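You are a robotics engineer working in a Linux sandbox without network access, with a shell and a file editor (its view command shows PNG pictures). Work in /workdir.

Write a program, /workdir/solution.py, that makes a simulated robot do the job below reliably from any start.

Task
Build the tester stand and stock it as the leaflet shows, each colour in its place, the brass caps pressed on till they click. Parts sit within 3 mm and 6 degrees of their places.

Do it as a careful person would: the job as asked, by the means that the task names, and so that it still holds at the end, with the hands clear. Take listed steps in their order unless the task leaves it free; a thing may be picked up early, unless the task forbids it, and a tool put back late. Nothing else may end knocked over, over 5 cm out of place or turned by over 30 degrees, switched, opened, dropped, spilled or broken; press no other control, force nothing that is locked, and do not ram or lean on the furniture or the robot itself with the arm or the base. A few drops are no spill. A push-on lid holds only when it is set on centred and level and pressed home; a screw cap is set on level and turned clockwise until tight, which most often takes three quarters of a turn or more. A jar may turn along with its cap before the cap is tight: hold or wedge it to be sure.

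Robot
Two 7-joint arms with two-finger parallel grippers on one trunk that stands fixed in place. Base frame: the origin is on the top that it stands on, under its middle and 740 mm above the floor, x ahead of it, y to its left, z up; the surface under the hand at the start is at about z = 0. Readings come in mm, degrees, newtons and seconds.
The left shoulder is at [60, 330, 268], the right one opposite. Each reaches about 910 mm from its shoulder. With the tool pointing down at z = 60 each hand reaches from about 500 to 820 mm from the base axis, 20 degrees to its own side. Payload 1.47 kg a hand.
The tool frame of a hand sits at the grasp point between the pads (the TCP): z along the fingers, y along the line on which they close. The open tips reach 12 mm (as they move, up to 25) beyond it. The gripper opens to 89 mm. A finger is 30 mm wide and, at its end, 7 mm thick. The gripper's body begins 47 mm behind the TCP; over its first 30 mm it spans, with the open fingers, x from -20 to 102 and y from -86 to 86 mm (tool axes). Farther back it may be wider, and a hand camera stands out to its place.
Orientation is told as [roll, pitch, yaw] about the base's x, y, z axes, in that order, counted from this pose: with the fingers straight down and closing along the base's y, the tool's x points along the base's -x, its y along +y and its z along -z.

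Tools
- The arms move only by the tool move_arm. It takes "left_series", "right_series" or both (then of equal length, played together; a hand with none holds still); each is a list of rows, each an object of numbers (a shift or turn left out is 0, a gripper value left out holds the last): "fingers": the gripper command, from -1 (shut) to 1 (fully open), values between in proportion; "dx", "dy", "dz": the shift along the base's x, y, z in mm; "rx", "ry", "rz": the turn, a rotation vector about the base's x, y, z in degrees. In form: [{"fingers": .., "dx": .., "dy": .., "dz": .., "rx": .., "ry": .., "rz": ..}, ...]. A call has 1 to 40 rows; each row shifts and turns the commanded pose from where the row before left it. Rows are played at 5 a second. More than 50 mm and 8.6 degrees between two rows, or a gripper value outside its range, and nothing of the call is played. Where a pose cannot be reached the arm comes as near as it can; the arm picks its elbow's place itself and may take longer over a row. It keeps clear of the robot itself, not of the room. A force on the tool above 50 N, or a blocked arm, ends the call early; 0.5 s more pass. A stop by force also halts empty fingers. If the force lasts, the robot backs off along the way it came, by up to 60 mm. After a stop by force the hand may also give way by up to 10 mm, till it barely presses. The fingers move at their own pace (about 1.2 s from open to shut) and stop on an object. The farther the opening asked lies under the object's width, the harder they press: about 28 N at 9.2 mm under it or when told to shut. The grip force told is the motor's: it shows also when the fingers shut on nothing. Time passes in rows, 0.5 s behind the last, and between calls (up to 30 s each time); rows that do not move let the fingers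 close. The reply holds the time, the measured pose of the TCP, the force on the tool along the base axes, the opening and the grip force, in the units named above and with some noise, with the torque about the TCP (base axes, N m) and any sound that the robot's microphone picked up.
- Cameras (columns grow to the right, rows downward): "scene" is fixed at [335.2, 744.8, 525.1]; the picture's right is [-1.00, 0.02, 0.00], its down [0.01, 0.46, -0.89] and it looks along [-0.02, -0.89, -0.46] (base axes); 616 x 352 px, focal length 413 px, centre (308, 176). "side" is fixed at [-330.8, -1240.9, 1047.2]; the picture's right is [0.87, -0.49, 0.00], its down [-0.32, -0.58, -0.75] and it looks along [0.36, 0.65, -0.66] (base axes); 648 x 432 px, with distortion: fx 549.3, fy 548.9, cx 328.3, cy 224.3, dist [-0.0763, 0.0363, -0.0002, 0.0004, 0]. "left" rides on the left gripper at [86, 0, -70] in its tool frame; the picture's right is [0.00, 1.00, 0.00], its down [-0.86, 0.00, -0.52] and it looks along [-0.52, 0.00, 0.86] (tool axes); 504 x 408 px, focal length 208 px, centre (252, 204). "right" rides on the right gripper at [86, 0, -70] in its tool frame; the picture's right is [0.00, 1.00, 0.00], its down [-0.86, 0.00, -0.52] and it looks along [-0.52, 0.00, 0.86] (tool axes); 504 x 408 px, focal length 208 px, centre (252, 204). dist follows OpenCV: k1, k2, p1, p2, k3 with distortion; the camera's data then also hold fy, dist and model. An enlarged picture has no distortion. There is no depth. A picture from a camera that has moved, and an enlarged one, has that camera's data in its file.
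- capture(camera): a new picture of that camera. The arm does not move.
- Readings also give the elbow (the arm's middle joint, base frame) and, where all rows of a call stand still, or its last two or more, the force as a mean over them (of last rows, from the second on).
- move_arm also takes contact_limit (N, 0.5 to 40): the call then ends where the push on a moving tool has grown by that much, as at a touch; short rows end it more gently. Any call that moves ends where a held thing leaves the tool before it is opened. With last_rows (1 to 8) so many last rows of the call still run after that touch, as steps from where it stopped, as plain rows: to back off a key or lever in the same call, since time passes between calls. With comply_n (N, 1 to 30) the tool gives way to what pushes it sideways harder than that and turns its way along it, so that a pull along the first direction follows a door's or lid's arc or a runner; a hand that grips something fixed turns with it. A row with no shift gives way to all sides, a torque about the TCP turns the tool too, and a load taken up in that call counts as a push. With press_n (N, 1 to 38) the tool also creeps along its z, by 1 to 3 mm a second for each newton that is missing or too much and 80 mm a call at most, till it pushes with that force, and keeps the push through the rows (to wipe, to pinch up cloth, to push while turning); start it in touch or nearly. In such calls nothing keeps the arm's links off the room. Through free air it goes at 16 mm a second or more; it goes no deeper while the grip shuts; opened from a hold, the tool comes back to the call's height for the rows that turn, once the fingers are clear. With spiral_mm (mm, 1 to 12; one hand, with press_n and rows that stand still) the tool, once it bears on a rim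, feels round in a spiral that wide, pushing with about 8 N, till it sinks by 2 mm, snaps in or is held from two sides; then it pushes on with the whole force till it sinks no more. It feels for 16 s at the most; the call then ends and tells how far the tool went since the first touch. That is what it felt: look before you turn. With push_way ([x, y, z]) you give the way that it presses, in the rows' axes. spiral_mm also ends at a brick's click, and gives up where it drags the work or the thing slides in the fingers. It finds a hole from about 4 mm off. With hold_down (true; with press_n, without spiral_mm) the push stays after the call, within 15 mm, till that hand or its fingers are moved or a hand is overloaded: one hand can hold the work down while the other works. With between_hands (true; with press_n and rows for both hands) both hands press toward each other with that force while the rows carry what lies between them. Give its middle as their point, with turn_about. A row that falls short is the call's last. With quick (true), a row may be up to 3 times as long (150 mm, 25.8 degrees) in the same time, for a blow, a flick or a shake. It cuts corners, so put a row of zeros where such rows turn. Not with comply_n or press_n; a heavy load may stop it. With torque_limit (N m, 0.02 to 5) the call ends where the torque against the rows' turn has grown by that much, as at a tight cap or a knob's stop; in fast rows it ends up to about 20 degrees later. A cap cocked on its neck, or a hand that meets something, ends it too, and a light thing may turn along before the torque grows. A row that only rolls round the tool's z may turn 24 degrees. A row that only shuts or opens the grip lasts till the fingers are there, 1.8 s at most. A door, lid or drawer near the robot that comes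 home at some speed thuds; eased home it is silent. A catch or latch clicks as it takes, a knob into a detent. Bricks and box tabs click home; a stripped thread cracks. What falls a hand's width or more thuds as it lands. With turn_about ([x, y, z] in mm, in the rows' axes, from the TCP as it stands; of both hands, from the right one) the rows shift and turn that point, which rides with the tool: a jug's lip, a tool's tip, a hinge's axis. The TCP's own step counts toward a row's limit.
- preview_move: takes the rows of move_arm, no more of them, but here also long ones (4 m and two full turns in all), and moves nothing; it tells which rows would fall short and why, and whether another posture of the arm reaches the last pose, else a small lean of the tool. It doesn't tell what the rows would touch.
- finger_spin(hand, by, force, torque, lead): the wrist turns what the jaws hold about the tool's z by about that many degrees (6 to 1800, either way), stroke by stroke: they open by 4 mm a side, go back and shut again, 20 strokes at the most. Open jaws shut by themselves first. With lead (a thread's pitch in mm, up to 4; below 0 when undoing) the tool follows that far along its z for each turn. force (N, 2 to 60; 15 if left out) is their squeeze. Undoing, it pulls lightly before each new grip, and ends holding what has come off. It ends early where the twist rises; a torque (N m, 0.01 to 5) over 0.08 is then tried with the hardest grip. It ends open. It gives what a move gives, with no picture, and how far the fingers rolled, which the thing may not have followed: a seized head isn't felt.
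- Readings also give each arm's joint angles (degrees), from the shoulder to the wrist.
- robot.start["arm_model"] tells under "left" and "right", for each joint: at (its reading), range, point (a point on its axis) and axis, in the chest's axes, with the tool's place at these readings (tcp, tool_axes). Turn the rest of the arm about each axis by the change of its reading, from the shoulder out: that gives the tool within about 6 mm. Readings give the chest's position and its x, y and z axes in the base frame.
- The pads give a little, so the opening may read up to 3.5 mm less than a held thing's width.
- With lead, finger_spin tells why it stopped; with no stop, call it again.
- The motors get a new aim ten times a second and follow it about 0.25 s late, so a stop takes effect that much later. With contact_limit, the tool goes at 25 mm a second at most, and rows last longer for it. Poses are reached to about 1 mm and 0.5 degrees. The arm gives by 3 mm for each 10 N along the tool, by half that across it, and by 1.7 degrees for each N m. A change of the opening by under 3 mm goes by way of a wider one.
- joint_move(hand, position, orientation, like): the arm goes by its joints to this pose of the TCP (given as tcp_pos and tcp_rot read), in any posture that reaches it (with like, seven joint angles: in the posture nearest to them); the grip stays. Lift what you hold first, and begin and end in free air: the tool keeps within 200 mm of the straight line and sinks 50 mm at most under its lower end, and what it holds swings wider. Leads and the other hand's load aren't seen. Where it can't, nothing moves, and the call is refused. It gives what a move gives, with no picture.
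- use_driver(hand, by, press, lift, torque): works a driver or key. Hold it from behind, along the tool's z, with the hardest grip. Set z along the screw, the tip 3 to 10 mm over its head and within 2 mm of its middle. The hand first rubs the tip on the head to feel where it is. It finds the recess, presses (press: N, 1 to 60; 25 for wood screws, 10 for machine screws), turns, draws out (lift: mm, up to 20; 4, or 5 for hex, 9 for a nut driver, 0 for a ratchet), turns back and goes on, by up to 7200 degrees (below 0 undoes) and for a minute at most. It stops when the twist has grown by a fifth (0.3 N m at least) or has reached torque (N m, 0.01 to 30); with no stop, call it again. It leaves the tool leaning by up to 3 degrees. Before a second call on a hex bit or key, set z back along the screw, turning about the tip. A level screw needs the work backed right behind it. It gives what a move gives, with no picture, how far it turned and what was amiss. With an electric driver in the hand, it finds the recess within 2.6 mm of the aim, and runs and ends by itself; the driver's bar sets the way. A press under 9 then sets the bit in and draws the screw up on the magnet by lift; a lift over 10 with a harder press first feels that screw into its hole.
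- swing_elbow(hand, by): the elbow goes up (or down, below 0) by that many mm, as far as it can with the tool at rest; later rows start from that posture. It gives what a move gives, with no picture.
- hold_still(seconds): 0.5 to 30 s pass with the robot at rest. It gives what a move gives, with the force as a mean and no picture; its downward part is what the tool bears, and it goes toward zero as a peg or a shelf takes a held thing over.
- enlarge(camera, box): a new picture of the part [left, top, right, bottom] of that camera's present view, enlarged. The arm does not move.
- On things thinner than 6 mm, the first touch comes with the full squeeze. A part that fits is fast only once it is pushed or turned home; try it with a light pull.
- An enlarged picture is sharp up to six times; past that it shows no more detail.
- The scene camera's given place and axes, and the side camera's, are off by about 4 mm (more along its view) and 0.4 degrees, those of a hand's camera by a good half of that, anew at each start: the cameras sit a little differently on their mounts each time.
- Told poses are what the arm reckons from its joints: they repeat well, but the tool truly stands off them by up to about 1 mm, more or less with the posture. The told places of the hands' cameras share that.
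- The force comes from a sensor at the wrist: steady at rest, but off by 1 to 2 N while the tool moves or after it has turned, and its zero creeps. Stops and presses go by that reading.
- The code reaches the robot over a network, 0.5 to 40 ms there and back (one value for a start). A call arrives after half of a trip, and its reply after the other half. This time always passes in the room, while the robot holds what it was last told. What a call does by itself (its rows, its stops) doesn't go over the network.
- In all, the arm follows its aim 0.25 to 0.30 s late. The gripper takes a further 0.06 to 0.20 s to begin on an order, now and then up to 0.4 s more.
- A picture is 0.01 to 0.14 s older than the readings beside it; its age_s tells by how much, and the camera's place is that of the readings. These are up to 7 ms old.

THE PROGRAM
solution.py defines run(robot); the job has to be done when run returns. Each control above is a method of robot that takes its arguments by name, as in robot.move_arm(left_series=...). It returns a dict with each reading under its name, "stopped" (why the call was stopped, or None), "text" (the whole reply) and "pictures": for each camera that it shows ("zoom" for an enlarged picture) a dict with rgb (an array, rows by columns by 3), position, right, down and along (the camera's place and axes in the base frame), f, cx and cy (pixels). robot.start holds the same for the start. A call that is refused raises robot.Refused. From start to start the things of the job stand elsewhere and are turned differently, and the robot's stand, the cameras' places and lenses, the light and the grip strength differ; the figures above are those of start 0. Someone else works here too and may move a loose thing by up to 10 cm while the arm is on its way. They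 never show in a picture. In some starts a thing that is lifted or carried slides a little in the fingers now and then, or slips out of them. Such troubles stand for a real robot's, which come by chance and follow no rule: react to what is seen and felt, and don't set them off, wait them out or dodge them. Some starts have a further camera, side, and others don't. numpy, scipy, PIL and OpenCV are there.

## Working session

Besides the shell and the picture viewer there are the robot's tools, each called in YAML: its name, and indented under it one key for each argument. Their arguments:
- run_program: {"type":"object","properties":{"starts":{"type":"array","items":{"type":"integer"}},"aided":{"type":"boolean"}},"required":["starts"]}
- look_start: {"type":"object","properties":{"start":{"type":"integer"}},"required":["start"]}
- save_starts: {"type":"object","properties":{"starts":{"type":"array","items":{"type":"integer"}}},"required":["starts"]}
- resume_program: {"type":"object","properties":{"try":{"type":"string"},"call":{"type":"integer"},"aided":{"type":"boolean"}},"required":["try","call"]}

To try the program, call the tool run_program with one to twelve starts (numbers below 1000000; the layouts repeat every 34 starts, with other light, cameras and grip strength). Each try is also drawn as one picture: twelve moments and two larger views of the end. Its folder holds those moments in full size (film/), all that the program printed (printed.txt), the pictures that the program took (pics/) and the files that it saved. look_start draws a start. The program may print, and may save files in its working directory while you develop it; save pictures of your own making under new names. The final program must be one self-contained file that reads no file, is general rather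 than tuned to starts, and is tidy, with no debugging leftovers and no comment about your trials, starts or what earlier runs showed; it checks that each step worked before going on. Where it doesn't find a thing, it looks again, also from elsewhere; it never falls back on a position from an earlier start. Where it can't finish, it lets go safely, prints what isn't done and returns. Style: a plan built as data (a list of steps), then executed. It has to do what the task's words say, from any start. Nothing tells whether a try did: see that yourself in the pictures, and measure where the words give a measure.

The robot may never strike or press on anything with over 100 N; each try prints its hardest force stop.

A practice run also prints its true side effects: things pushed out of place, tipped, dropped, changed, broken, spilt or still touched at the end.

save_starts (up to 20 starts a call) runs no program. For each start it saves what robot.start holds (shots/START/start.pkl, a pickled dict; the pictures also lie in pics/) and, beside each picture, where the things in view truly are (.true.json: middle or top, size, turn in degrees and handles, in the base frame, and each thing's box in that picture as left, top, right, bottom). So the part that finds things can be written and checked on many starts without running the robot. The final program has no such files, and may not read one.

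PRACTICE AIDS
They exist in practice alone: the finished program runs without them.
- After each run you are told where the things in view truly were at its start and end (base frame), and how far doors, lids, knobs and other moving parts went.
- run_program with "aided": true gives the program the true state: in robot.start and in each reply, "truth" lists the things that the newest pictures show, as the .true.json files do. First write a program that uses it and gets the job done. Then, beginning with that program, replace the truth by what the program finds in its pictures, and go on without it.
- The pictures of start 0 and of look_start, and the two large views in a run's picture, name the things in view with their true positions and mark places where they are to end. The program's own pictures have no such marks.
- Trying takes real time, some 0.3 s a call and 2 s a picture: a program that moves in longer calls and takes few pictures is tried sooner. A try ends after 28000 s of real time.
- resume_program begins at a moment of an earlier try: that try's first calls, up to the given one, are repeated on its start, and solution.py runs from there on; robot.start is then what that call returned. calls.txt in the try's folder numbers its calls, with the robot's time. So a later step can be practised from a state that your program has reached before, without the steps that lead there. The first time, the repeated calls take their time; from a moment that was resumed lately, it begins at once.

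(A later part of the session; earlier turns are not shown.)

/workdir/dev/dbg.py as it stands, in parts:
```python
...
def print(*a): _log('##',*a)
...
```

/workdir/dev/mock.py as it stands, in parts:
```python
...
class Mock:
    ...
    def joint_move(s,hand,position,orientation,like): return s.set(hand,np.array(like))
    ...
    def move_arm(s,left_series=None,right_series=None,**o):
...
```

```bash
cd /workdir && awk '$1>=224' runs/016_start2/log.txt | cut -c1-200; echo; awk '$1>=165 && $1<=169' runs/016_start14/log.txt | cut -c1-200; echo;  awk '$1>=192' runs/016_start14/log.txt | cut -c1-200; echo; awk '$1>=278 && $1<=290' runs/016_start13/log.txt | cut -c1-200; echo; awk '$1>=90' runs/016_start15/log.txt | cut -c1-200
```

```text
 224  463   fit base [223, 224] 78/92 n338 FLAT [ 0.2  0.2  0.1 -0.   0.1  0.1] 
 224  463   fit purple cream jar [223, 224] 69/89 n192 LOOSE [-0.   0.3 -0.1 -0.1  0.2 -0. ] 
 224  463   fit purple cream jar [223, 224] 69/89 n190 SEATED [ 0.   0.3 -0.1 -0.   0.   0. ] 
 224  463 ##    seen at [-93.  -32.3   9.9]
 224  463 CHOOSE pink cream jar ('left', '0.7', 'w40', 'tilt -15')
 225  465   swing l [44, 4, 9, 116, 24, 56, 89] [ 311. -118.  224.] dq 8
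 226  466   swing l [66, -6, 6, 136, 19, 54, 66] [137. -60. 157.] dq 3
 227  466   fit pink cream jar [227] 71/91 n126 LOOSE [ 0.1 -0.3 -0.  -0.1  0.1 -0. ] 
 227  466   fit pink cream jar [227] 71/91 n126 STANDING [-0.   0.   0.1 -0.   0.  -0. ] 
 228  470   play l 3 [  0.1  -0.3 -88.1  -0.    0.   -0. ] w56.4 F [0.  0.1 0.2] err [-0.1 -0.2  0.4 -0.2 -0.   0. ] moved [  0.4  -0.5 -87.5] 
 229  470   fit pink cream jar [227, 229] 72/95 n232 LOOSE [-0.  -0.2 -0.  -0.1 -0.1  0. ] 
 229  470   fit pink cream jar [227, 229] 72/95 n232 STANDING [-0.   0.   0.1 -0.  -0.   0. ] 
 230  472   play l 8 [ -0.   -0.2 -22.   -0.   -0.    0. ] w56.4 F [ 0.2 -0.1  0.2] err [ 0.3  0.  -0.  -0.2 -0.   0. ] moved [  0.4   0.  -22.4] 
 231  474   play l 1 [0. 0. 0. 0. 0. 0.] w39.6 F [ 0.1 -0.3  0.4] err [ 0.3  0.  -0.  -0.2 -0.   0. ] moved [0. 0. 0.] 
 232  477   play l 8 [  0.   0. 130.   0.   0.   0.] w0.0 F [ 0.2 -0.3  0. ] err [0. 0. 0. 0. 0. 0.] moved [ -0.4   0.3 129.4] stopped in row 8 (left hand): the held thing left the tool; the commanded
 233  479   swing l [47, 20, 1, 96, 12, 54, 130] [ 448. -146.  217.] dq 0
 235  479   fit pink cream jar [234, 235] 25/0 n145 GRIPPED [ 0.6  0.2  0.5 -0.1 -0.   0.1] BAD
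 235  479   fit pink cream jar [234, 235] 25/20 n157 SLIPPED [  2.2  -1.6  18.2   0.6 -10.4   0.2] BAD
 235  479 ## pink cream jar at -31 mm the pink cream jar is not seen in the fingers
 235  479 END real 503 cpu 47

 165  281   fit base [164, 165] 83/91 n378 FLAT [ 0.6 -0.2  0.4 -0.  -0.1  0. ] 
 165  281   fit pink serum bottle [164, 165] 57/41 n137 LOOSE [-0.8  5.9  1.  -8.5  4.  -0.9] 
 165  281   fit pink serum bottle [164, 165] 19/19 n151 SEATED [-1.4 -0.4  0.2 -0.   0.1 -0.7] BAD
 165  281 ##    seen at [-32.   23.1  59.1]
 165  281 CHOOSE green serum bottle ('left', '2.3', 'w30', 'tilt 30')
 166  283   swing l [29, -20, 36, 128, 10, 71, 126] [199. -26. 257.] dq 1
 167  284   swing l [43, -40, 32, 160, 8, 84, 153] [120. 196. 151.] dq 1
 168  284   fit green serum bottle [168] 69/0 n66 LOOSE [ 1.2 -1.1  0.7 -0.1 -0.2 -0. ] BAD
 168  284   fit green serum bottle [168] 69/0 n63 STANDING [-0.  -0.1  0.  -0.  -0.   0. ] BAD
 168  284 ## green serum bottle at +31 mm the green serum bottle is not where it was
 169  286   play l 1 [0. 0. 0. 0. 0. 0.] w59.6 F [-0.6 -0.1 -0.4] err [0.6 0.4 0.2 0.2 0.2 0.1] moved [ 0.   0.  -0.1] 

 192  314   fit base [191, 192] 84/85 n358 FLAT [-0.3  0.1  0.5  0.1 -0.  -0. ] 
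 192  314   fit yellow serum bottle [191, 192] 63/81 n153 LOOSE [ 0.9  0.7 -0.4 -0.  -0.1  0. ] 
 192  314   fit yellow serum bottle [191, 192] 63/81 n153 SEATED [ 0.7  0.6  0.1  0.  -0.   0.4] 
 192  314 ##    seen at [89.2 26.4 71.1]
 192  314 CHOOSE purple cream jar ('left', '0.4', 'w40', 'tilt 0')
 193  317   swing l [-3, -12, 27, 141, 7, 50, -94] [412. 175. 153.] dq 2
 194  317   fit purple cream jar [194] 56/84 n126 LOOSE [-0.  -1.2  4.2  3.6 -1.2  0. ] 
 194  317   fit purple cream jar [194] 62/81 n125 STANDING [ 0.6  1.6  0.4 -0.   0.  -0. ] 
 195  322   play l 3 [  0.6   0.5 -77.8  -0.    0.   -0. ] w55.6 F [ 0.2 -0.1 -0.1] err [ 0.3  0.5 -0.1  0.  -0.  -0.1] moved [  0.9   1.3 -78.2] 
 196  322   fit purple cream jar [194, 196] 67/86 n243 LOOSE [ 0.  -0.   0.1 -0.1  0.   0. ] 
 196  322   fit purple cream jar [194, 196] 66/86 n243 STANDING [ 0.   0.1  0.4 -0.   0.  -0. ] 
 197  324   play l 8 [  0.    0.1 -22.   -0.    0.   -0. ] w55.6 F [-0.2  0.2  0.1] err [ 0.6 -0.1 -0.2  0.1  0.1 -0.1] moved [  0.3  -0.6 -22.2] 
 198  326   play l 1 [0. 0. 0. 0. 0. 0.] w40.0 F [-0.2  0.1  0.5] err [ 0.5 -0.1 -0.1  0.1  0.1 -0.1] moved [-0.1  0.   0.1] 
 199  328   play l 8 [  0.   0. 120.   0.   0.   0.] w0.0 F [ 0.7 -0.9  3.5] err [0. 0. 0. 0. 0. 0.] moved [ 1.4 -0.1 83.6] stopped in row 8 (left hand): the held thing left the tool; the commanded po
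 200  332   swing l [38, -16, 22, 123, 6, 72, 56] [237. -30. 285.] dq 1
 201  333   swing l [38, -10, 25, 136, 5, 53, 58] [236. -29. 174.] dq 5
 203  333   fit purple cream jar [202, 203] 11/0 n168 GRIPPED [-0.2  0.3 -0.3 -0.   0.1  0. ] BAD
 203  333   fit purple cream jar [202, 203] 15/0 n166 SLIPPED [ 1.8  0.1 -2.6 -0.   8.4  0. ] BAD
 203  333 ## purple cream jar at -93 mm the purple cream jar is not seen in the fingers
 203  333 END real 347 cpu 64

 278  421   fit base [277, 278] 86/90 n324 FLAT [ 0.  -0.4  0.2  0.  -0.   0. ] 
 278  421   fit pink cream jar [277, 278] 63/93 n219 LOOSE [-1.4 -0.7  3.   0.4 -4.9  0. ] 
 278  421   fit pink cream jar [277, 278] 65/93 n218 SEATED [-0.5 -0.   0.1 -0.  -0.  -0. ] 
 278  421 ##    seen at [-31.  -32.5  10.1]
 278  421 CHOOSE green cream jar ('right', '1.4', 'w40', 'tilt 0')
 279  423   swing l [6, -8, 32, 66, 22, 97, -24] [323. -31. 621.] dq 0
 280  425   swing l [-25, -10, -4, 65, -1, 80, 0] [464. 562. 705.] dq 5
 281  427   swing r [23, -18, -6, 86, 34, 78, 40] [446. -95. 643.] dq 1
 282  430   swing r [64, 3, 17, 126, -1, 51, 120] [132. 124. 155.] dq 8
 283  430   fit green cream jar [283] 82/57 n126 LOOSE [-0.4  0.9 -0.9 -0.1 -0.2 -0. ] 
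 283  430   fit green cream jar [283] 82/57 n126 STANDING [-0.  -0.  -0.1 -0.  -0.  -0. ] 
 284  435   play r 3 [ -0.4   0.9 -88.8  -0.   -0.   -0. ] w55.6 F [-0.1 -0.1  0.1] err [ 0.2 -0.1 -0.5  0.   0.  -0.1] moved [ -1.3   1.  -90.3] 
 285  435   fit green cream jar [283, 285] 44/28 n243 LOOSE [-0.   0.  -0.1 -0.  -0.2 -0. ] 
 285  435   fit green cream jar [283, 285] 44/28 n242 STANDING [ 0.  -0.  -0.1 -0.  -0.   0. ] 
 286  438   play r 8 [ -0.   0. -22.   0.   0.   0.] w55.6 F [ 0.2  0.1 -0.2] err [-0.1  0.1 -0.5  0.   0.  -0.1] moved [ -0.3   0.2 -22. ] 
 287  439   play r 1 [0. 0. 0. 0. 0. 0.] w0.0 F [ 0.1  0.  -0.1] err [-0.1  0.2 -0.4  0.   0.  -0.1] moved [0.  0.1 0.1] 
 287  439 ## green cream jar at +31 mm the jaws missed the green cream jar
 288  441   play l 1 [0. 0. 0. 0. 0. 0.] w60.0 F [ 2.4 -4.5 -1.4] err [ 0.   0.5 -0.1 -0.2 -0.1  0.2] moved [-1.   1.3 -0.2] 
 289  443   play r 1 [0. 0. 0. 0. 0. 0.] w60.4 F [ 0.4 -0.2  0.1] err [-0.1  0.2 -0.5  0.   0.  -0.1] moved [ 0.  -0.1 -0.1] 
 290  445   play r 7 [  0.   0. 110.   0.   0.   0.] w60.4 F [ 0.   0.  -0.3] err [-0.3 -0.3 -0.2  0.1 -0.  -0.1] moved [ -0.2  -0.5 110.3] 
 290  445 CHOOSE yellow cream jar ('left', '1.8', 'w40', 'tilt -15')

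  90  212   fit base [89, 90] 84/80 n113 FLAT [-0.9 -0.4 -1.3  0.1 -0.   0.2] 
  90  212   fit cheek [89, 90] 43/80 n169 LOOSE [ -8.6 -10.3  -2.5   0.3   0.3  -0.3] 
  90  212   fit cheek [89, 90] 23/80 n171 SEATED [-0.5  0.  -0.   0.  -0.  -3.2] BAD
  90  212 ##    seen at [142.1  17.2   7.5]
  90  212 CHOOSE shelf ('right', '0.3', 'w50', 'tilt 0')
  91  215   swing r [34, -13, 2, 107, -12, 85, 118] [ 424. -130.  382.] dq 0
  92  219   swing r [-20, -16, -2, 128, 6, 71, -43] [ 421. -450.  262.] dq 2
  93  221   swing r [-19, -9, -2, 140, 7, 52, -46] [ 421. -450.  153.] dq 0
  94  221   fit shelf [94] 85/93 n281 LOOSE [-1.4 -1.1  1.3  0.5 -1.  -0.1] 
  94  221   fit shelf [94] 42/90 n284 STANDING [-0.4 -0.4 -0.9 -0.   0.  -0.4] 
  95  225   play r 3 [ -1.7  -1.2 -86.7   0.5  -1.   -0.1] w66.0 F [ 0.1 -0.2  0.2] err [-0.5  0.   0.3  0.1  0.2  0. ] moved [ -2.1  -1.2 -86.5] 
  96  225   fit shelf [94, 96] 71/96 n443 LOOSE [-1.  -0.2  0.3  0.9 -0.1  0.1] 
  96  225   fit shelf [94, 96] 42/93 n437 STANDING [ 0.9  0.  -2.5  0.   0.  -0.3] 
  97  228   play r 8 [ -1.1  -0.4 -21.7   0.9  -0.1   0.1] w66.0 F [-0.2  0.2  0.3] err [ 0.1  0.3  0.3 -0.   0.  -0.1] moved [ -0.4  -0.1 -21.7] 
  98  229   play r 1 [0. 0. 0. 0. 0. 0.] w50.1 F [-0.2  0.3  0.1] err [ 0.3  0.1  0.2 -0.   0.  -0.2] moved [ 0.2 -0.2 -0.1] 
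  99  232   play r 8 [  0.   0. 120.   0.   0.   0.] w50.1 F [-0.2  0.1 -2.1] err [-0.2  0.2  0.  -0.   0.  -0.2] moved [ -0.5   0.1 119.8] 
 100  233   swing r [-19, -18, -4, 127, 7, 73, -45] [ 419. -452.  275.] dq 2
 101  234   swing r [-6, -16, 20, 113, 8, 85, -44] [ 426. -194.  341.] dq 0
 102  236 ## shelf at +0 mm the right arm was stopped: stopped (right hand): the held thing left the tool; the commanded pose is now the measured one
 103  237   play l 1 [0. 0. 0. 0. 0. 0.] w60.1 F [ 0.2  0.  -0.3] err [ 0.1 -0.1 -0.2 -0.   0.1 -0.1] moved [0.1 0.  0. ] 
 103  237 END real 259 cpu 50
```

```bash
cd /workdir && grep -E '##|TEXT|REFUSED' runs/016_start13/log.txt | sed 's/\["[a-z]* joints allow[^]]*\]"//' | cut -c1-230 | awk '$1>=420'
```

```text
 420  634 ## yellow name plate at +93 mm EXP offset [ 0.4  2.  21.2 -0.   0.1  0. ]
 421  637 ## EXP {'press_n': 12, 'comply_n': 1.5} 2.5s [ 0.1  2.6 15.8 -1.1  0.3  0.2] [ 0.4  1.1 11.9] ]
 422  639 ## EXP {'press_n': 12, 'comply_n': 1.5} 5.1s [ 0.2  2.5 15.8 -1.1  0.3  0.2] [ 0.2  0.7 12.1] ]
 423  642 ## EXP {'press_n': 12, 'comply_n': 1.5} 7.7s [ 0.2  2.5 15.8 -1.1  0.3  0.2] [ 0.2  0.5 11.9] ]
 424  644 ## EXP {'press_n': 12, 'comply_n': 1.5} 10.2s [ 0.2  2.5 15.8 -1.1  0.3  0.2] [ 0.2  0.3 12. ] ]
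 426  644 ## EXP seen [ 0.2  2.6 15.7 -1.1  0.3  0.2]
 430  648 ##    seen at [ 95.1 -75.3  11.9]
 446  677 ## forked post at -110 mm EXP offset [-2.5  0.  26.8  0.   0.3  0.1]
 447  680 ## EXP {'press_n': 12, 'comply_n': 1.5} 2.6s [-2.8  0.4 22.5 -0.3 -0.1  0.2] [-0.8 -0.3 11.8] ]
 448  682 ## EXP {'press_n': 12, 'comply_n': 1.5} 5.2s [-2.8  0.4 22.5 -0.3 -0.1  0.2] [-0.6 -0.2 11.7] ]
 449  685 ## EXP {'press_n': 12, 'comply_n': 1.5} 7.7s [-2.8  0.5 22.5 -0.3 -0.1  0.2] [-0.7 -0.2 11.6] ]
 450  688 ## EXP {'press_n': 12, 'comply_n': 1.5} 10.3s [-2.7  0.5 22.5 -0.2 -0.1  0.2] [-0.3 -0.2 11.3] ]
 452  688 ## EXP seen [-2.7  0.1 22.4 -0.3 -0.1  0.2]
 456  691 ##    seen at [-110.   70.    4.]
 470  717 ## forked post at +110 mm EXP offset [-1.5  2.2 38.1 -0.1  0.1  0.1]
 471  720 ## EXP {'press_n': 12, 'comply_n': 1.5} 2.5s [-1.8  1.9 37.8 -0.7  0.4  0.3] [ 0.1  0.  10.8] ]
 472  722 ## EXP {'press_n': 12, 'comply_n': 1.5} 5.1s [-1.8  1.6 37.7 -0.9  0.3  0.4] [-0.5 -0.4 12.9] ]
 473  725 ## EXP {'press_n': 12, 'comply_n': 1.5} 7.7s [-2.1  1.9 37.7 -0.6  0.5  0.3] [-0.1 -0.4 10.8] ]
 474  727 ## EXP {'press_n': 12, 'comply_n': 1.5} 10.2s [-1.9  1.7 37.9 -0.6  0.3  0.3] [-0.5 -0.2 11. ] ]
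 476  727 ## EXP seen [-1.8  1.9 38.  -0.5  0.2  0.3]
 480  731 ##    seen at [104.5  72.8   0.7]
 495  750 ## header sign at +0 mm EXP offset [ 0.   2.2 71.8 -0.  -0.2 -0.2]
 496  753 ## EXP {'press_n': 12, 'comply_n': 1.5} 2.6s [ 0.1  1.9 21.  -0.  -0.2 -0.2] [ 0.  -0.1 -0.4] ]
 497  756 ## EXP {'press_n': 12, 'comply_n': 1.5} 5.2s [  0.2   1.6 -28.2  -0.1  -0.2  -0.2] [ 0.  -0.1 -0.4] ]
 499  756 ## EXP seen [  1.1   1.3 -30.6  -0.1  -5.6   0.3]
 503  758 ##    seen at [ -9.7  79.8 161.3]
 524  785 ## brass cap at -110 mm EXP offset [-2.   2.  14.  -0.2 -0.1  0. ]
 525  787 ## EXP {'press_n': 12, 'comply_n': 1.5} 2.5s [  4.2  -1.  -36.3  -0.2  -0.1   0. ] [-0.1 -0.1 -0.2] ]
 526  789 ## EXP 20 [ 10.3  -4.  -83.5  -0.3  -0.1  -0. ] [ 0.1  0.  -0.3] ]
 527  791 ## EXP 30 [  16.4   -7.  -130.9   -0.3   -0.1   -0. ] [ 0.3 -0.3 -0.4] ]
 528  794 ## EXP 38 [  20.4   -6.6 -171.9    0.4    0.1    0.1] [-0.4 -1.2 11. ] ]
 530  794 ## EXP seen [  20.4   -6.6 -171.9    0.4    0.1    0.1]
 534  799 ##    seen at [-87.2  83.1 218.5]
 557  828 ## brass cap at +110 mm EXP offset [ 4.1 -1.3 13.9  0.1  0.   0.1]
 558  830 ## EXP {'press_n': 12, 'comply_n': 1.5} 2.5s [ -6.6   1.1 -35.1   0.1   0.    0.1] [ 0.2 -0.1 -0.4] ]
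 559  832 ## EXP 20 [-16.4   3.8 -81.9   0.1   0.    0.1] [ 0.3 -0.2 -0.3] ]
 560  834 ## EXP 30 [ -26.8    6.  -129.     0.1    0.     0.1] [ 0.1 -0.2 -0.1] ]
 561  837 ## EXP 38 [ -35.8   10.  -167.4   -0.     0.2    0.1] [-4.4 -2.9 21.7] ]
 563  837 ## EXP seen [ -35.7   10.  -166.8    0.     2.8    0.4]
 567  842 ##    seen at [ 91.1  76.9 213. ]
```

```bash
cd /workdir && awk '$1>=372 && $1<=405' runs/016_start13/log.txt | cut -c1-170 | grep -v swing; cd dev && python3 replay.py 016_start13 393 400 401 404 405 016_start14 168
```

```text
 372  561   fit base [371, 372] 73/92 n337 FLAT [-0.4  0.   0.7 -0.   0.   0. ] 
 372  561   fit pink name plate [371, 372] 74/66 n113 LOOSE [-0.1  0.2  0.  -0.4  0.4 -0. ] 
 372  561   fit pink name plate [371, 372] 75/66 n112 SEATED [ 0.   0.3  0.  -0.   0.   0.3] 
 372  561 ##    seen at [-31.3 -72.   10. ]
 372  561 CHOOSE green name plate ('right', '3.5', 'w4', 'tilt 15')
 375  568   fit green name plate [375] 84/79 n48 LOOSE [ 0.   0.1  0.3 -0.5  0.6 -0. ] 
 375  568   fit green name plate [375] 84/79 n45 STANDING [ 0.2  0.1  0.  -0.   0.  -0. ] 
 376  576   play r 7 [   0.2    0.2 -187.8    0.     0.    -0.1] w20.0 F [ 0.2 -0.1 -0.1] err [-0.3 -0.8 -0.2  0.1  0.2  0.1] moved [  -0.2   -0.5 -188.2] 
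 377  576   fit green name plate [375, 377] 85/88 n94 LOOSE [ 0.2 -0.7  1.8 -1.7 -0.3  0.2] 
 377  576   fit green name plate [375, 377] 85/88 n94 STANDING [-0.1  0.9  0.2 -0.  -0.  -0. ] 
 378  578   play r 8 [  0.    0.2 -21.8  -0.   -0.    0.2] w20.0 F [-0.1  0.   0.1] err [-0.  -0.8  0.3  0.1  0.1 -0.1] moved [  0.3   0.2 -21.4] 
 379  580   play r 1 [0. 0. 0. 0. 0. 0.] w4.0 F [-0.1 -0.1  0.2] err [-0.1 -0.8  0.2  0.1  0.1 -0.1] moved [-0.1  0.  -0.1] 
 380  582   play r 10 [  0.   0. 180.   0.   0.   0.] w4.0 F [0.  0.2 0.1] err [-0.3 -0.5  0.4  0.1  0.2 -0.2] moved [ -0.2   0.3 180.2] 
 384  584   fit green name plate [383, 384] 78/25 n47 GRIPPED [-0.4  0.  -0.3  0.1 -0.   0.1] 
 384  584   fit green name plate [383, 384] 79/25 n46 SLIPPED [-0.7  0.1 -0.2  0.3  0.2  0.1] 
 384  584   fit base [383, 384] 77/90 n221 FLAT [ 0.1  0.2  0.3 -0.  -0.   0.1] 
 385  589   play r 4 [  0.2  -0.5 -99.7  -0.    0.1   0.1] w4.0 F [-0.1  0.  -0.2] err [-0.2 -0.6 -0.3  0.1 -0.  -0.1] moved [  -0.2   -1.1 -100. ] 
 387  589   fit green name plate [386, 387] 67/23 n46 GRIPPED [-0.1  0.  -0.1  0.1  0.   0.1] 
 387  589   fit green name plate [386, 387] 70/34 n52 SLIPPED [ 0.5  0.  -0.5  0.2  2.4  0.1] 
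 387  589   fit base [386, 387] 76/83 n164 FLAT [-0.2  0.1  0.3  0.  -0.  -0.1] 
 388  590   play r 1 [-0.   0.7 -1.2  2.3  0.3 -0. ] w4.0 F [-0.1  0.   0. ] err [ 0.2  0.3  0.4 -0.1  0.  -0.1] moved [ 0.3  1.6 -0.6] 
 390  590   fit green name plate [389, 390] 66/34 n50 GRIPPED [-0.1  0.  -0.  -0.  -0.1 -0.1] 
 390  590   fit green name plate [389, 390] 74/34 n47 SLIPPED [ 0.7 -0.1  0.3  0.2  4.2 -0.1] 
 390  590   fit base [389, 390] 77/83 n167 FLAT [ 0.3  0.1  0.6 -0.  -0.  -0.1] 
 391  591   play r 1 [-0.1 -0.8  0.   4.4  0.1 -0.2] w4.0 F [ 0.2  0.2 -0.1] err [ 0.2  0.6  0.8 -0.2 -0.1  0.2] moved [-0.1 -0.5  0.5] 
 393  591   fit green name plate [392, 393] 67/33 n59 GRIPPED [-0.   0.1 -0.  -0.   0.  -0.1] 
 393  591   fit green name plate [392, 393] 74/33 n65 SLIPPED [ 0.6  0.1  0.4  0.   4.  -0.3] 
 393  591   fit base [392, 393] 76/87 n167 FLAT [-0.2  0.3  1.  -0.  -0.   0.1] 
 394  592   play r 1 [-0.  -0.3  0.3  4.   0.1 -0.6] w4.0 F [-0.2 -0.2 -0.3] err [ 0.5 -0.3  0.1 -0.1 -0.1  0.1] moved [ 0.3 -1.2 -0.4] 
 395  593   play r 1 [0.9 1.6 0.  0.  0.  0. ] w4.0 F [-0.2  0.  -0.3] err [-0.1 -0.4  0.3 -0.1 -0.1  0.1] moved [0.3 1.5 0.2] 
 395  593 ## green name plate at +31 mm EXP offset [-0.7  0.6 19.4 -0.   0.1 -0.1]
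 396  596   play r 10 [0. 0. 0. 0. 0. 0.] w4.0 F [ 0.1 -0.8 11. ] err [0. 0. 0. 0. 0. 0.] moved [ 0.4 -0.4 -6.9] 
 396  596 ## EXP {'press_n': 12, 'comply_n': 1.5} 2.6s [-0.9  0.8 12.5 -0.3  0.8  0.1] [ 0.1 -0.8 11. ] ["right joints allow a turn about the tool's z of: [60.0, -360.0]"
 397  598   play r 10 [0. 0. 0. 0. 0. 0.] w4.0 F [ 0.3 -1.  11. ] err [0. 0. 0. 0. 0. 0.] moved [-0.1 -0.4 -0.1] 
 397  598 ## EXP {'press_n': 12, 'comply_n': 1.5} 5.1s [-0.5  0.7 12.4 -0.3  0.8  0.1] [ 0.3 -1.  11. ] ["right joints allow a turn about the tool's z of: [60.0, -360.0]"
 398  601   play r 10 [0. 0. 0. 0. 0. 0.] w4.0 F [ 0.3 -0.9 11.1] err [0. 0. 0. 0. 0. 0.] moved [ 0.  -0.5  0.1] 
 398  601 ## EXP {'press_n': 12, 'comply_n': 1.5} 7.7s [-0.1  0.7 12.5 -0.3  0.9  0.1] [ 0.3 -0.9 11.1] ["right joints allow a turn about the tool's z of: [60.0, -360.0]"
 399  604   play r 10 [0. 0. 0. 0. 0. 0.] w4.0 F [-0.3 -1.9 13.5] err [0. 0. 0. 0. 0. 0.] moved [ 0.  -0.4 -0.2] 
 399  604 ## EXP {'press_n': 12, 'comply_n': 1.5} 10.3s [ 0.3  0.7 12.3 -0.3  0.9  0.1] [-0.3 -1.9 13.5] ["right joints allow a turn about the tool's z of: [60.0, -360.0]
 401  604   fit green name plate [400, 401] 67/33 n54 GRIPPED [-0.1  0.1 -0.1 -0.1 -0.   0.1] 
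 401  604   fit green name plate [400, 401] 72/33 n66 SLIPPED [ 0.   0.  -0.4 -0.4 -0.9  0.3] 
 401  604 ## EXP seen [ 0.2  0.5 12.3 -0.4  0.9 -0. ]
 402  605   play r 1 [0. 0. 0. 0. 0. 0.] w12.0 F [ 0.   0.  -0.2] err [-0.1 -0.1 -0.2 -0.1  0.   0. ] moved [-0.1 -0.1 -0.2] 
 403  607   play r 6 [ 0.  0. 80.  0.  0.  0.] w12.0 F [-0.2 -0.1  0.1] err [0. 0. 0. 0. 0. 0.] moved [-2.2 -3.  75.1] 
 405  607   fit base [404, 405] 76/88 n242 FLAT [ 0.1 -0.7  0.6 -0.  -0.  -0.1] 
 405  607   fit green name plate [404, 405] 78/88 n102 LOOSE [-0.5 -4.6  7.2  6.7  1.9 -0.1] 
 405  607   fit green name plate [404, 405] 73/88 n96 SEATED [ 0.  -0.4 -0.   0.   0.  -0.2] 
 405  607 ##    seen at [ 31.4 -72.   10. ]
 405  607 CHOOSE yellow name plate ('right', '1.8', 'w42', 'tilt 15')
```

View /workdir/m.png

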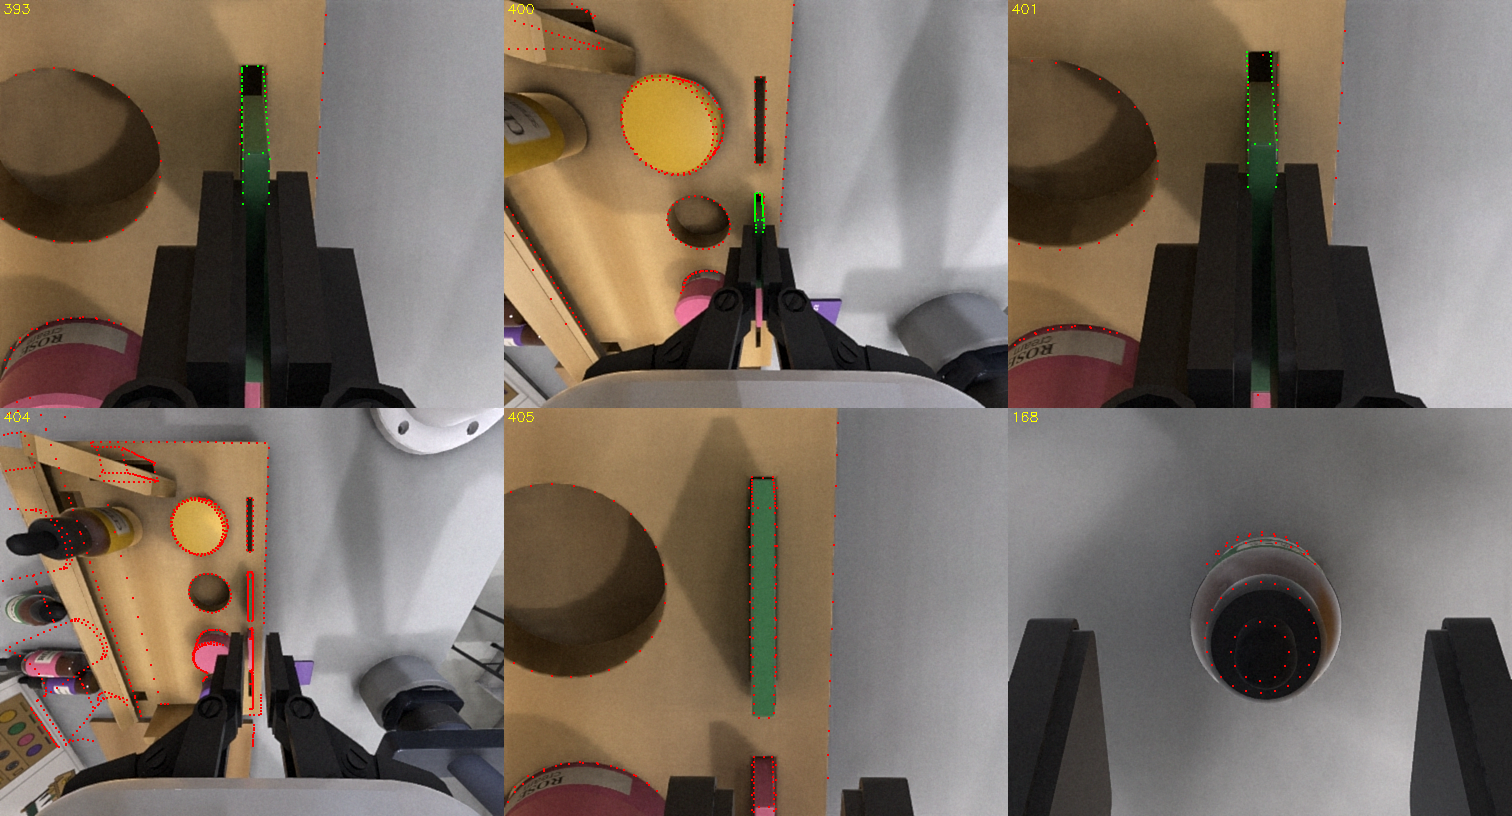

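```bash
cd /workdir && grep -h "play" runs/01[56]_*/log.txt | grep "err \[0. 0. 0. 0. 0. 0.\]" | grep -v "\[0. 0. 0. 0. 0. 0.\] w" | grep -v stopped | cut -c1-170 | head -30; sed -n '86,93p' runs/016_start14/calls.txt | cut -c1-300; ls runs/016_start14; grep -h "GRIPPED\|SLIPPED" runs/01[56]_*/log.txt | awk '{print}' | grep SLIPPED | python3 -c "
import sys,re
for l in sys.stdin:
    v=[float(x) for x in re.findall(r'-?\d+\.\d*',l.split('SLIPPED')[1])]
    if max(map(abs,v))>2.0: print(l.strip()[:130])
" | head -60
```

```text
  64  139   play r 6 [ 0.  0. 90.  0.  0.  0.] w58.0 F [-0.1  0.3 -0.2] err [0. 0. 0. 0. 0. 0.] moved [-1.7 -1.6 84.3] 
  94  182   play l 6 [ 0.  0. 80.  0.  0.  0.] w58.0 F [-0.2  0.2 -0.2] err [0. 0. 0. 0. 0. 0.] moved [-2.   2.7 69.7] 
 121  221   play r 5 [ 0.  0. 50.  0.  0.  0.] w58.4 F [-0.1  0.  -0.2] err [0. 0. 0. 0. 0. 0.] moved [-2.6 -1.9 44.3] 
 146  249   play r 7 [  0.   0. 100.   0.   0.   0.] w37.6 F [ 0.2  0.2 -0.4] err [0. 0. 0. 0. 0. 0.] moved [-1.4 -2.2 92.6] 
 170  281   play l 7 [  0.   0. 100.   0.   0.   0.] w37.6 F [-0.3 -0.1 -0.4] err [0. 0. 0. 0. 0. 0.] moved [-1.5  2.8 92.3] 
 205  326   play r 7 [  0.   0. 110.   0.   0.   0.] w37.6 F [-0.1 -0.1 -0.3] err [0. 0. 0. 0. 0. 0.] moved [ -4.1  -1.4 104.1] 
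 253  388   play l 7 [  0.   0. 100.   0.   0.   0.] w48.0 F [0.2 0.1 0.2] err [0. 0. 0. 0. 0. 0.] moved [-1.   1.3 94.8] 
 276  421   play l 9 [  0.   0. 150.   0.   0.   0.] w48.0 F [-0.2  0.4 -0.1] err [0. 0. 0. 0. 0. 0.] moved [ -0.5   2.3 145. ] 
 313  483   play l 7 [  0.   0. 100.   0.   0.   0.] w48.0 F [-0.7 -0.2  0.1] err [0. 0. 0. 0. 0. 0.] moved [-0.9  3.6 92.5] 
 347  531   play r 6 [ 0.  0. 80.  0.  0.  0.] w50.0 F [ 0.   0.1 -0.2] err [0. 0. 0. 0. 0. 0.] moved [-1.4 -2.8 74.6] 
 370  561   play r 7 [  0.   0. 100.   0.   0.   0.] w50.0 F [ 0.2 -0.1 -0.3] err [0. 0. 0. 0. 0. 0.] moved [-0.9 -3.9 94.7] 
 403  607   play r 6 [ 0.  0. 80.  0.  0.  0.] w12.0 F [-0.2 -0.1  0.1] err [0. 0. 0. 0. 0. 0.] moved [-2.2 -3.  75.1] 
 428  648   play r 6 [ 0.  0. 80.  0.  0.  0.] w50.0 F [0.  0.4 0. ] err [0. 0. 0. 0. 0. 0.] moved [-3.2 -1.5 75.4] 
 454  691   play r 6 [ 0.  0. 90.  0.  0.  0.] w24.0 F [-0.3 -0.4  0. ] err [0. 0. 0. 0. 0. 0.] moved [-1.  -1.6 82.2] 
 478  731   play r 6 [ 0.  0. 90.  0.  0.  0.] w24.0 F [ 0.1  0.1 -0.3] err [0. 0. 0. 0. 0. 0.] moved [-2.6 -0.3 82.3] 
 532  799   play r 12 [  0.   0. 220.   0.   0.   0.] w31.2 F [ 0.2 -0.4 -0.3] err [0. 0. 0. 0. 0. 0.] moved [ -2.5  -1.9 213.1] 
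 565  842   play r 11 [  0.   0. 210.   0.   0.   0.] w31.2 F [ 0.1  0.  -0.3] err [0. 0. 0. 0. 0. 0.] moved [ -2.8  -1.4 201.2] 
  67  147   play r 6 [ 0.  0. 80.  0.  0.  0.] w58.0 F [-0.4 -0.2 -0.1] err [0. 0. 0. 0. 0. 0.] moved [-1.7 -3.1 72.8] 
  91  180   play l 6 [ 0.  0. 90.  0.  0.  0.] w58.0 F [-0.1 -0.2  0. ] err [0. 0. 0. 0. 0. 0.] moved [-0.8  1.6 82.4] 
 138  246   play l 7 [  0.   0. 100.   0.   0.   0.] w37.7 F [-0.1  0.2  0. ] err [0. 0. 0. 0. 0. 0.] moved [-2.   2.6 94.8] 
 163  281   play l 6 [ 0.  0. 90.  0.  0.  0.] w37.7 F [-0.2 -0.2  0. ] err [0. 0. 0. 0. 0. 0.] moved [-0.9  2.2 84. ] 
 190  314   play l 7 [  0.   0. 100.   0.   0.   0.] w37.7 F [-0.1  0.1 -0.2] err [0. 0. 0. 0. 0. 0.] moved [-1.7  1.8 91.5] 
  64  149   play l 6 [ 0.  0. 80.  0.  0.  0.] w58.0 F [ 0.2 -0.2 -0.2] err [0. 0. 0. 0. 0. 0.] moved [-2.1  2.  75.5] 
  88  212   play r 6 [ 0.  0. 80.  0.  0.  0.] w58.0 F [-0.1 -0.1 -0.1] err [0. 0. 0. 0. 0. 0.] moved [-1.8 -3.2 76.4] 
  87  194   play l 6 [ 0.  0. 90.  0.  0.  0.] w58.0 F [ 0.4  0.1 -0.6] err [0. 0. 0. 0. 0. 0.] moved [10.1  5.4 83.8] 
 112  248   play r 5 [ 0.  0. 50.  0.  0.  0.] w58.4 F [0.1 0.1 0.1] err [0. 0. 0. 0. 0. 0.] moved [-3.7 -0.8 45.7] 
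 134  294   play r 7 [  0.   0. 100.   0.   0.   0.] w37.6 F [ 0.2 -0.3 -0.4] err [0. 0. 0. 0. 0. 0.] moved [-1.9 -0.2 96.2] 
 156  338   play r 7 [  0.   0. 100.   0.   0.   0.] w38.0 F [ 0.1 -0.3 -0.5] err [0. 0. 0. 0. 0. 0.] moved [-1.9  0.2 95. ] 
 178  383   play r 7 [  0.   0. 100.   0.   0.   0.] w37.6 F [0. 0. 0.] err [0. 0. 0. 0. 0. 0.] moved [-1.5  0.  95.7] 
 222  463   play l 7 [  0.   0. 100.   0.   0.   0.] w48.4 F [ 0.  -0.1 -0.1] err [0. 0. 0. 0. 0. 0.] moved [ 0.6  3.3 94.7] 
86 174.2 s move_arm
87 176.8 s move_arm
88 176.8 s capture
89 176.8 s enlarge
90 178.4 s move_arm
91 180.2 s move_arm
92 180.2 s capture
93 180.2 s enlarge
calls.txt
film
film.png
log.txt
looks.pkl
pics
printed.txt
solution.py
221  346   fit yellow serum bottle [220, 221] 54/66 n148 SLIPPED [ 1.   0.2 -2.4 -0.3 -4.9 -0.4]
224  347   fit yellow serum bottle [223, 224] 54/66 n147 SLIPPED [ 1.   0.2 -2.4 -0.4 -4.8 -0.5]
329  509   fit purple name plate [328, 329] 69/94 n135 SLIPPED [ 0.6  0.1  7.1 -0.1  2.2  0. ]
345  527   fit purple name plate [344, 345] 71/95 n135 SLIPPED [ 0.9 -0.9 -1.3  0.5  6.6  0.5]
361  549   fit pink name plate [360, 361] 78/94 n136 SLIPPED [-0.3  0.   3.5 -0.1  1.   0.1]
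368  558   fit pink name plate [367, 368] 56/46 n142 SLIPPED [  5.2  -0.2 -10.7   0.   25.3  -0.3]
387  589   fit green name plate [386, 387] 70/34 n52 SLIPPED [ 0.5  0.  -0.5  0.2  2.4  0.1]
390  590   fit green name plate [389, 390] 74/34 n47 SLIPPED [ 0.7 -0.1  0.3  0.2  4.2 -0.1]
393  591   fit green name plate [392, 393] 74/33 n65 SLIPPED [ 0.6  0.1  0.4  0.   4.  -0.3]
442  668   fit forked post [441, 442] 79/86 n231 SLIPPED [-0.7  0.1  2.5 -0.1 -0.5 -0.7]
499  756   fit header sign [498, 499] 74/66 n55 SLIPPED [-2.6  0.1 -0.9  0.   5.4 -0.4]
546  820   fit brass cap [545, 546] 67/94 n60 SLIPPED [-1.7  0.   3.2  0.  -0.6 -0.1]
563  837   fit brass cap [562, 563] 65/90 n43 SLIPPED [ 0.9 -0.  -0.4  0.  -2.5 -0.3]
65  143   fit cheek [64, 65] 66/93 n174 SLIPPED [-0.6  0.1 -0.2 -0.2  3.4  0.1]
106  204   fit shelf [105, 106] 85/94 n281 SLIPPED [-1.2 -0.2  5.7 -0.   0.1 -0. ]
113  210   fit shelf [112, 113] 84/94 n283 SLIPPED [-0.6 -0.  -0.3 -0.1  4.   0.1]
151  263   fit pink serum bottle [150, 151] 70/81 n150 SLIPPED [-0.1 -0.2  7.6 -0.1  0.3 -0. ]
161  277   fit pink serum bottle [160, 161] 69/70 n120 SLIPPED [  1.9  -0.1  -0.4  -0.8 -12.   -0.7]
203  333   fit purple cream jar [202, 203] 15/0 n166 SLIPPED [ 1.8  0.1 -2.6 -0.   8.4  0. ] BAD
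52  120   fit cheek [51, 52] 73/90 n126 SLIPPED [ 2.7  0.2 -0.4  0.1  5.4  0.2]
55  125   fit cheek [54, 55] 72/90 n137 SLIPPED [-3.5  0.   1.7 -0.  -4.2 -0.2]
58  126   fit cheek [57, 58] 75/89 n129 SLIPPED [ 2.  -0.3 -1.   0.6  3.1  0.5]
62  145   fit cheek [61, 62] 72/88 n71 SLIPPED [ 0.6 -0.1 -3.3 -0.   3.5  0.3]
86  209   fit cheek [85, 86] 64/91 n237 SLIPPED [ 2.2  0.1 -2.7 -0.1 15.6 -0.7]
220  459   fit purple cream jar [219, 220] 68/76 n96 SLIPPED [-2.2 -0.1  2.   0.1 -0.1 -0.2]
235  479   fit pink cream jar [234, 235] 25/20 n157 SLIPPED [  2.2  -1.6  18.2   0.6 -10.4   0.2] BAD
```

```bash
cd /workdir && cat > solution.py <<'EOF'
import numpy as np
def run(robot):
    def show(tag,r): print(tag, r['t'], r['left_tcp_pos'], r['left_tcp_rot'], r['left_force'], r['left_width'], r['stopped'], [l for l in r['text'].split('\n') if not l.startswith(('left_','right_','t:','chest','pic','head'))])
    show('start',robot.start)
    show('open',robot.move_arm(left_series=[dict(fingers=0.3)]))
    for dz in (4,8,12,16,25,25):
        show('up %d'%dz,robot.move_arm(left_series=[dict(dz=dz)]))
    show('still',robot.move_arm(left_series=[dict(dz=0)]*3))
    show('hold',robot.hold_still(seconds=2))
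    show('up',robot.move_arm(left_series=[dict(dz=10)]*3))
EOF
```

```text
(no output)
```

resume_program:
  try: "016_start14"
  call: 87

```text
start 14: the program ran to its end; ended at 188 s after 10 calls; force stops 0; side effects: none; picture: runs/017_start14/film.png
truly, at the start (base frame, mm): tester stand base middle [265.0, -124.0, 13.0], turned -92.0 degrees; shelf cheek middle [240.0, -395.0, 49.0], turned -90.0 degrees; forked post middle [460.0, -395.0, 120.0], turned -90.0 degrees; shelf cheek middle [325.0, -395.0, 49.0], turned -90.0 degrees; forked post middle [460.0, -340.0, 120.0], turned -90.0 degrees; bottle shelf middle [406.0, -556.0, 17.0], turned 172.0 degrees; header sign middle [345.0, -450.0, 35.0], turned 0.0 degrees; purple serum tester middle [362.0, 354.0, 48.0], turned -124.0 degrees; purple cream tester middle [412.0, 175.0, 29.0], turned -117.0 degrees; purple name plate middle [335.0, -337.0, 26.0], turned -90.0 degrees; pink serum tester middle [353.0, 252.0, 57.0], turned -122.0 degrees; pink cream tester middle [333.0, 127.0, 29.0], turned -97.0 degrees; pink name plate middle [225.0, -337.0, 26.0], turned -90.0 degrees; green serum tester middle [119.0, 209.0, 48.0], turned -31.0 degrees; green cream tester middle [249.0, 367.0, 20.0], turned -136.0 degrees; green name plate middle [390.0, -337.0, 26.0], turned -90.0 degrees
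truly, at the end (base frame, mm): tester stand base middle [265.0, -124.0, 13.0], turned -92.0 degrees; shelf cheek middle [286.0, -257.0, 50.0], turned -93.0 degrees; forked post middle [460.0, -395.0, 120.0], turned -90.0 degrees; shelf cheek middle [298.0, 45.0, 26.0], turned 88.0 degrees; forked post middle [460.0, -340.0, 120.0], turned -90.0 degrees; bottle shelf middle [406.0, -556.0, 17.0], turned 172.0 degrees; header sign middle [345.0, -450.0, 35.0], turned 0.0 degrees; purple serum tester middle [362.0, 354.0, 48.0], turned -124.0 degrees; purple cream tester middle [412.0, 175.0, 29.0], turned -117.0 degrees; purple name plate middle [335.0, -337.0, 26.0], turned -90.0 degrees; pink serum tester middle [353.0, 252.0, 57.0], turned -122.0 degrees; pink cream tester middle [333.0, 127.0, 29.0], turned -97.0 degrees; pink name plate middle [225.0, -337.0, 26.0], turned -90.0 degrees; green serum tester middle [119.0, 209.0, 48.0], turned -31.0 degrees; green cream tester middle [249.0, 367.0, 20.0], turned -136.0 degrees; green name plate middle [390.0, -337.0, 26.0], turned -90.0 degrees
start 176.8 [286.2, -247.1, 65.9] [-0.2, 15.4, 87.5] [-1.0, 2.5, 10.7] 50.0 None ["left joints allow a turn about the tool's z of: [180.0, -240.0]"]
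open 178.1 [286.3, -246.7, 65.8] [-0.2, 15.4, 87.5] [0.2, 0.0, -0.2] 58.0 None ["left joints allow a turn about the tool's z of: [180.0, -240.0]"]
up 4 178.9 [285.7, -245.3, 62.3] [-0.2, 15.4, 87.5] [-0.4, -0.1, 0.1] 58.0 None ["left joints allow a turn about the tool's z of: [180.0, -240.0]"]
up 8 179.7 [285.6, -245.1, 70.0] [-0.1, 15.4, 88.0] [-0.1, -0.2, -0.1] 58.0 None ["left joints allow a turn about the tool's z of: [180.0, -240.0]"]
up 12 180.4 [285.3, -245.0, 82.3] [-0.2, 15.4, 88.0] [0.0, 0.2, -0.2] 58.0 None ["left joints allow a turn about the tool's z of: [180.0, -240.0]"]
up 16 181.2 [285.4, -245.0, 98.1] [-0.1, 15.4, 88.0] [0.1, 0.0, -0.2] 58.0 None ["left joints allow a turn about the tool's z of: [180.0, -230.0]"]
up 25 182.0 [285.6, -244.7, 123.1] [-0.1, 15.3, 88.0] [0.2, -0.1, 0.1] 58.0 None ["left joints allow a turn about the tool's z of: [180.0, -230.0]"]
up 25 182.7 [285.1, -245.1, 147.5] [-0.1, 15.3, 88.0] [-0.1, -0.1, 0.1] 58.0 None ["left joints allow a turn about the tool's z of: [180.0, -230.0]"]
still 183.9 [285.3, -245.4, 147.8] [-0.1, 15.4, 88.0] [-0.2, -0.1, 0.0] 58.0 None ["left joints allow a turn about the tool's z of: [180.0, -230.0]"]
hold 186.4 [285.3, -245.4, 147.9] [-0.1, 15.4, 88.0] [0.2, 0.2, 0.1] 58.0 None []
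up 187.6 [284.9, -245.3, 178.4] [-0.1, 15.4, 88.0] [0.4, -0.1, 0.0] 58.0 None ["left joints allow a turn about the tool's z of: [180.0, -220.0]"]
```

```bash
cd /workdir && cat > solution.py <<'EOF'
import numpy as np
def run(robot):
    S=dict(r=robot.start)
    seat=np.array([286.2,-246.9,65.8]); rot=[-0.2,15.4,88.0]
    def show(tag,r):
        S['r']=r
        print(tag, r['t'], (np.array(r['left_tcp_pos'])-seat).round(1), r['left_tcp_rot'], r['left_force'], (r['stopped'] or '')[:110])
    def goto(d):
        r=robot.joint_move(hand='left',position=(seat+d).tolist(),orientation=rot,like=S['r']['left_joint angles']); S['r']=r
    def rows(zs): return [dict(dz=z) for z in zs]
    down=rows([-1.2]*8+[-2.5]*3+[-1.0]*9)
    for off in ((0,0),(0,1.3),(0,-1.3),(1.3,0),(-1.3,0)):
        for name,o in (('limit12',dict(contact_limit=12)),('limit12+comply3',dict(contact_limit=12,comply_n=3))):
            goto([*off,20]); a=(np.array(S['r']['left_tcp_pos'])-seat).round(1)
            try: show('%s %s'%(name,a),robot.move_arm(left_series=down,**o))
            except robot.Refused as e: print('refused',e)
            show('    up4',robot.move_arm(left_series=rows([4])))
            S['r']=robot.move_arm(left_series=rows([6,6,6]))
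    for o in (dict(press_n=12),dict(press_n=12,comply_n=3),dict(press_n=6,comply_n=3)):
        goto([0,0,20])
        show('press %s'%o,robot.move_arm(left_series=rows([0]*10),push_way=[0,0,-1],**o))
        show('   hold',robot.hold_still(seconds=0.5))
        if o['press_n']==12 and 'comply_n' in o:
            r=S['r']; show('   joint',robot.joint_move(hand='left',position=r['left_tcp_pos'],orientation=r['left_tcp_rot'],like=r['left_joint angles']))
        show('    up10',robot.move_arm(left_series=rows([10])))
        S['r']=robot.move_arm(left_series=rows([6,6,6]))
EOF
```

```text
(no output)
```

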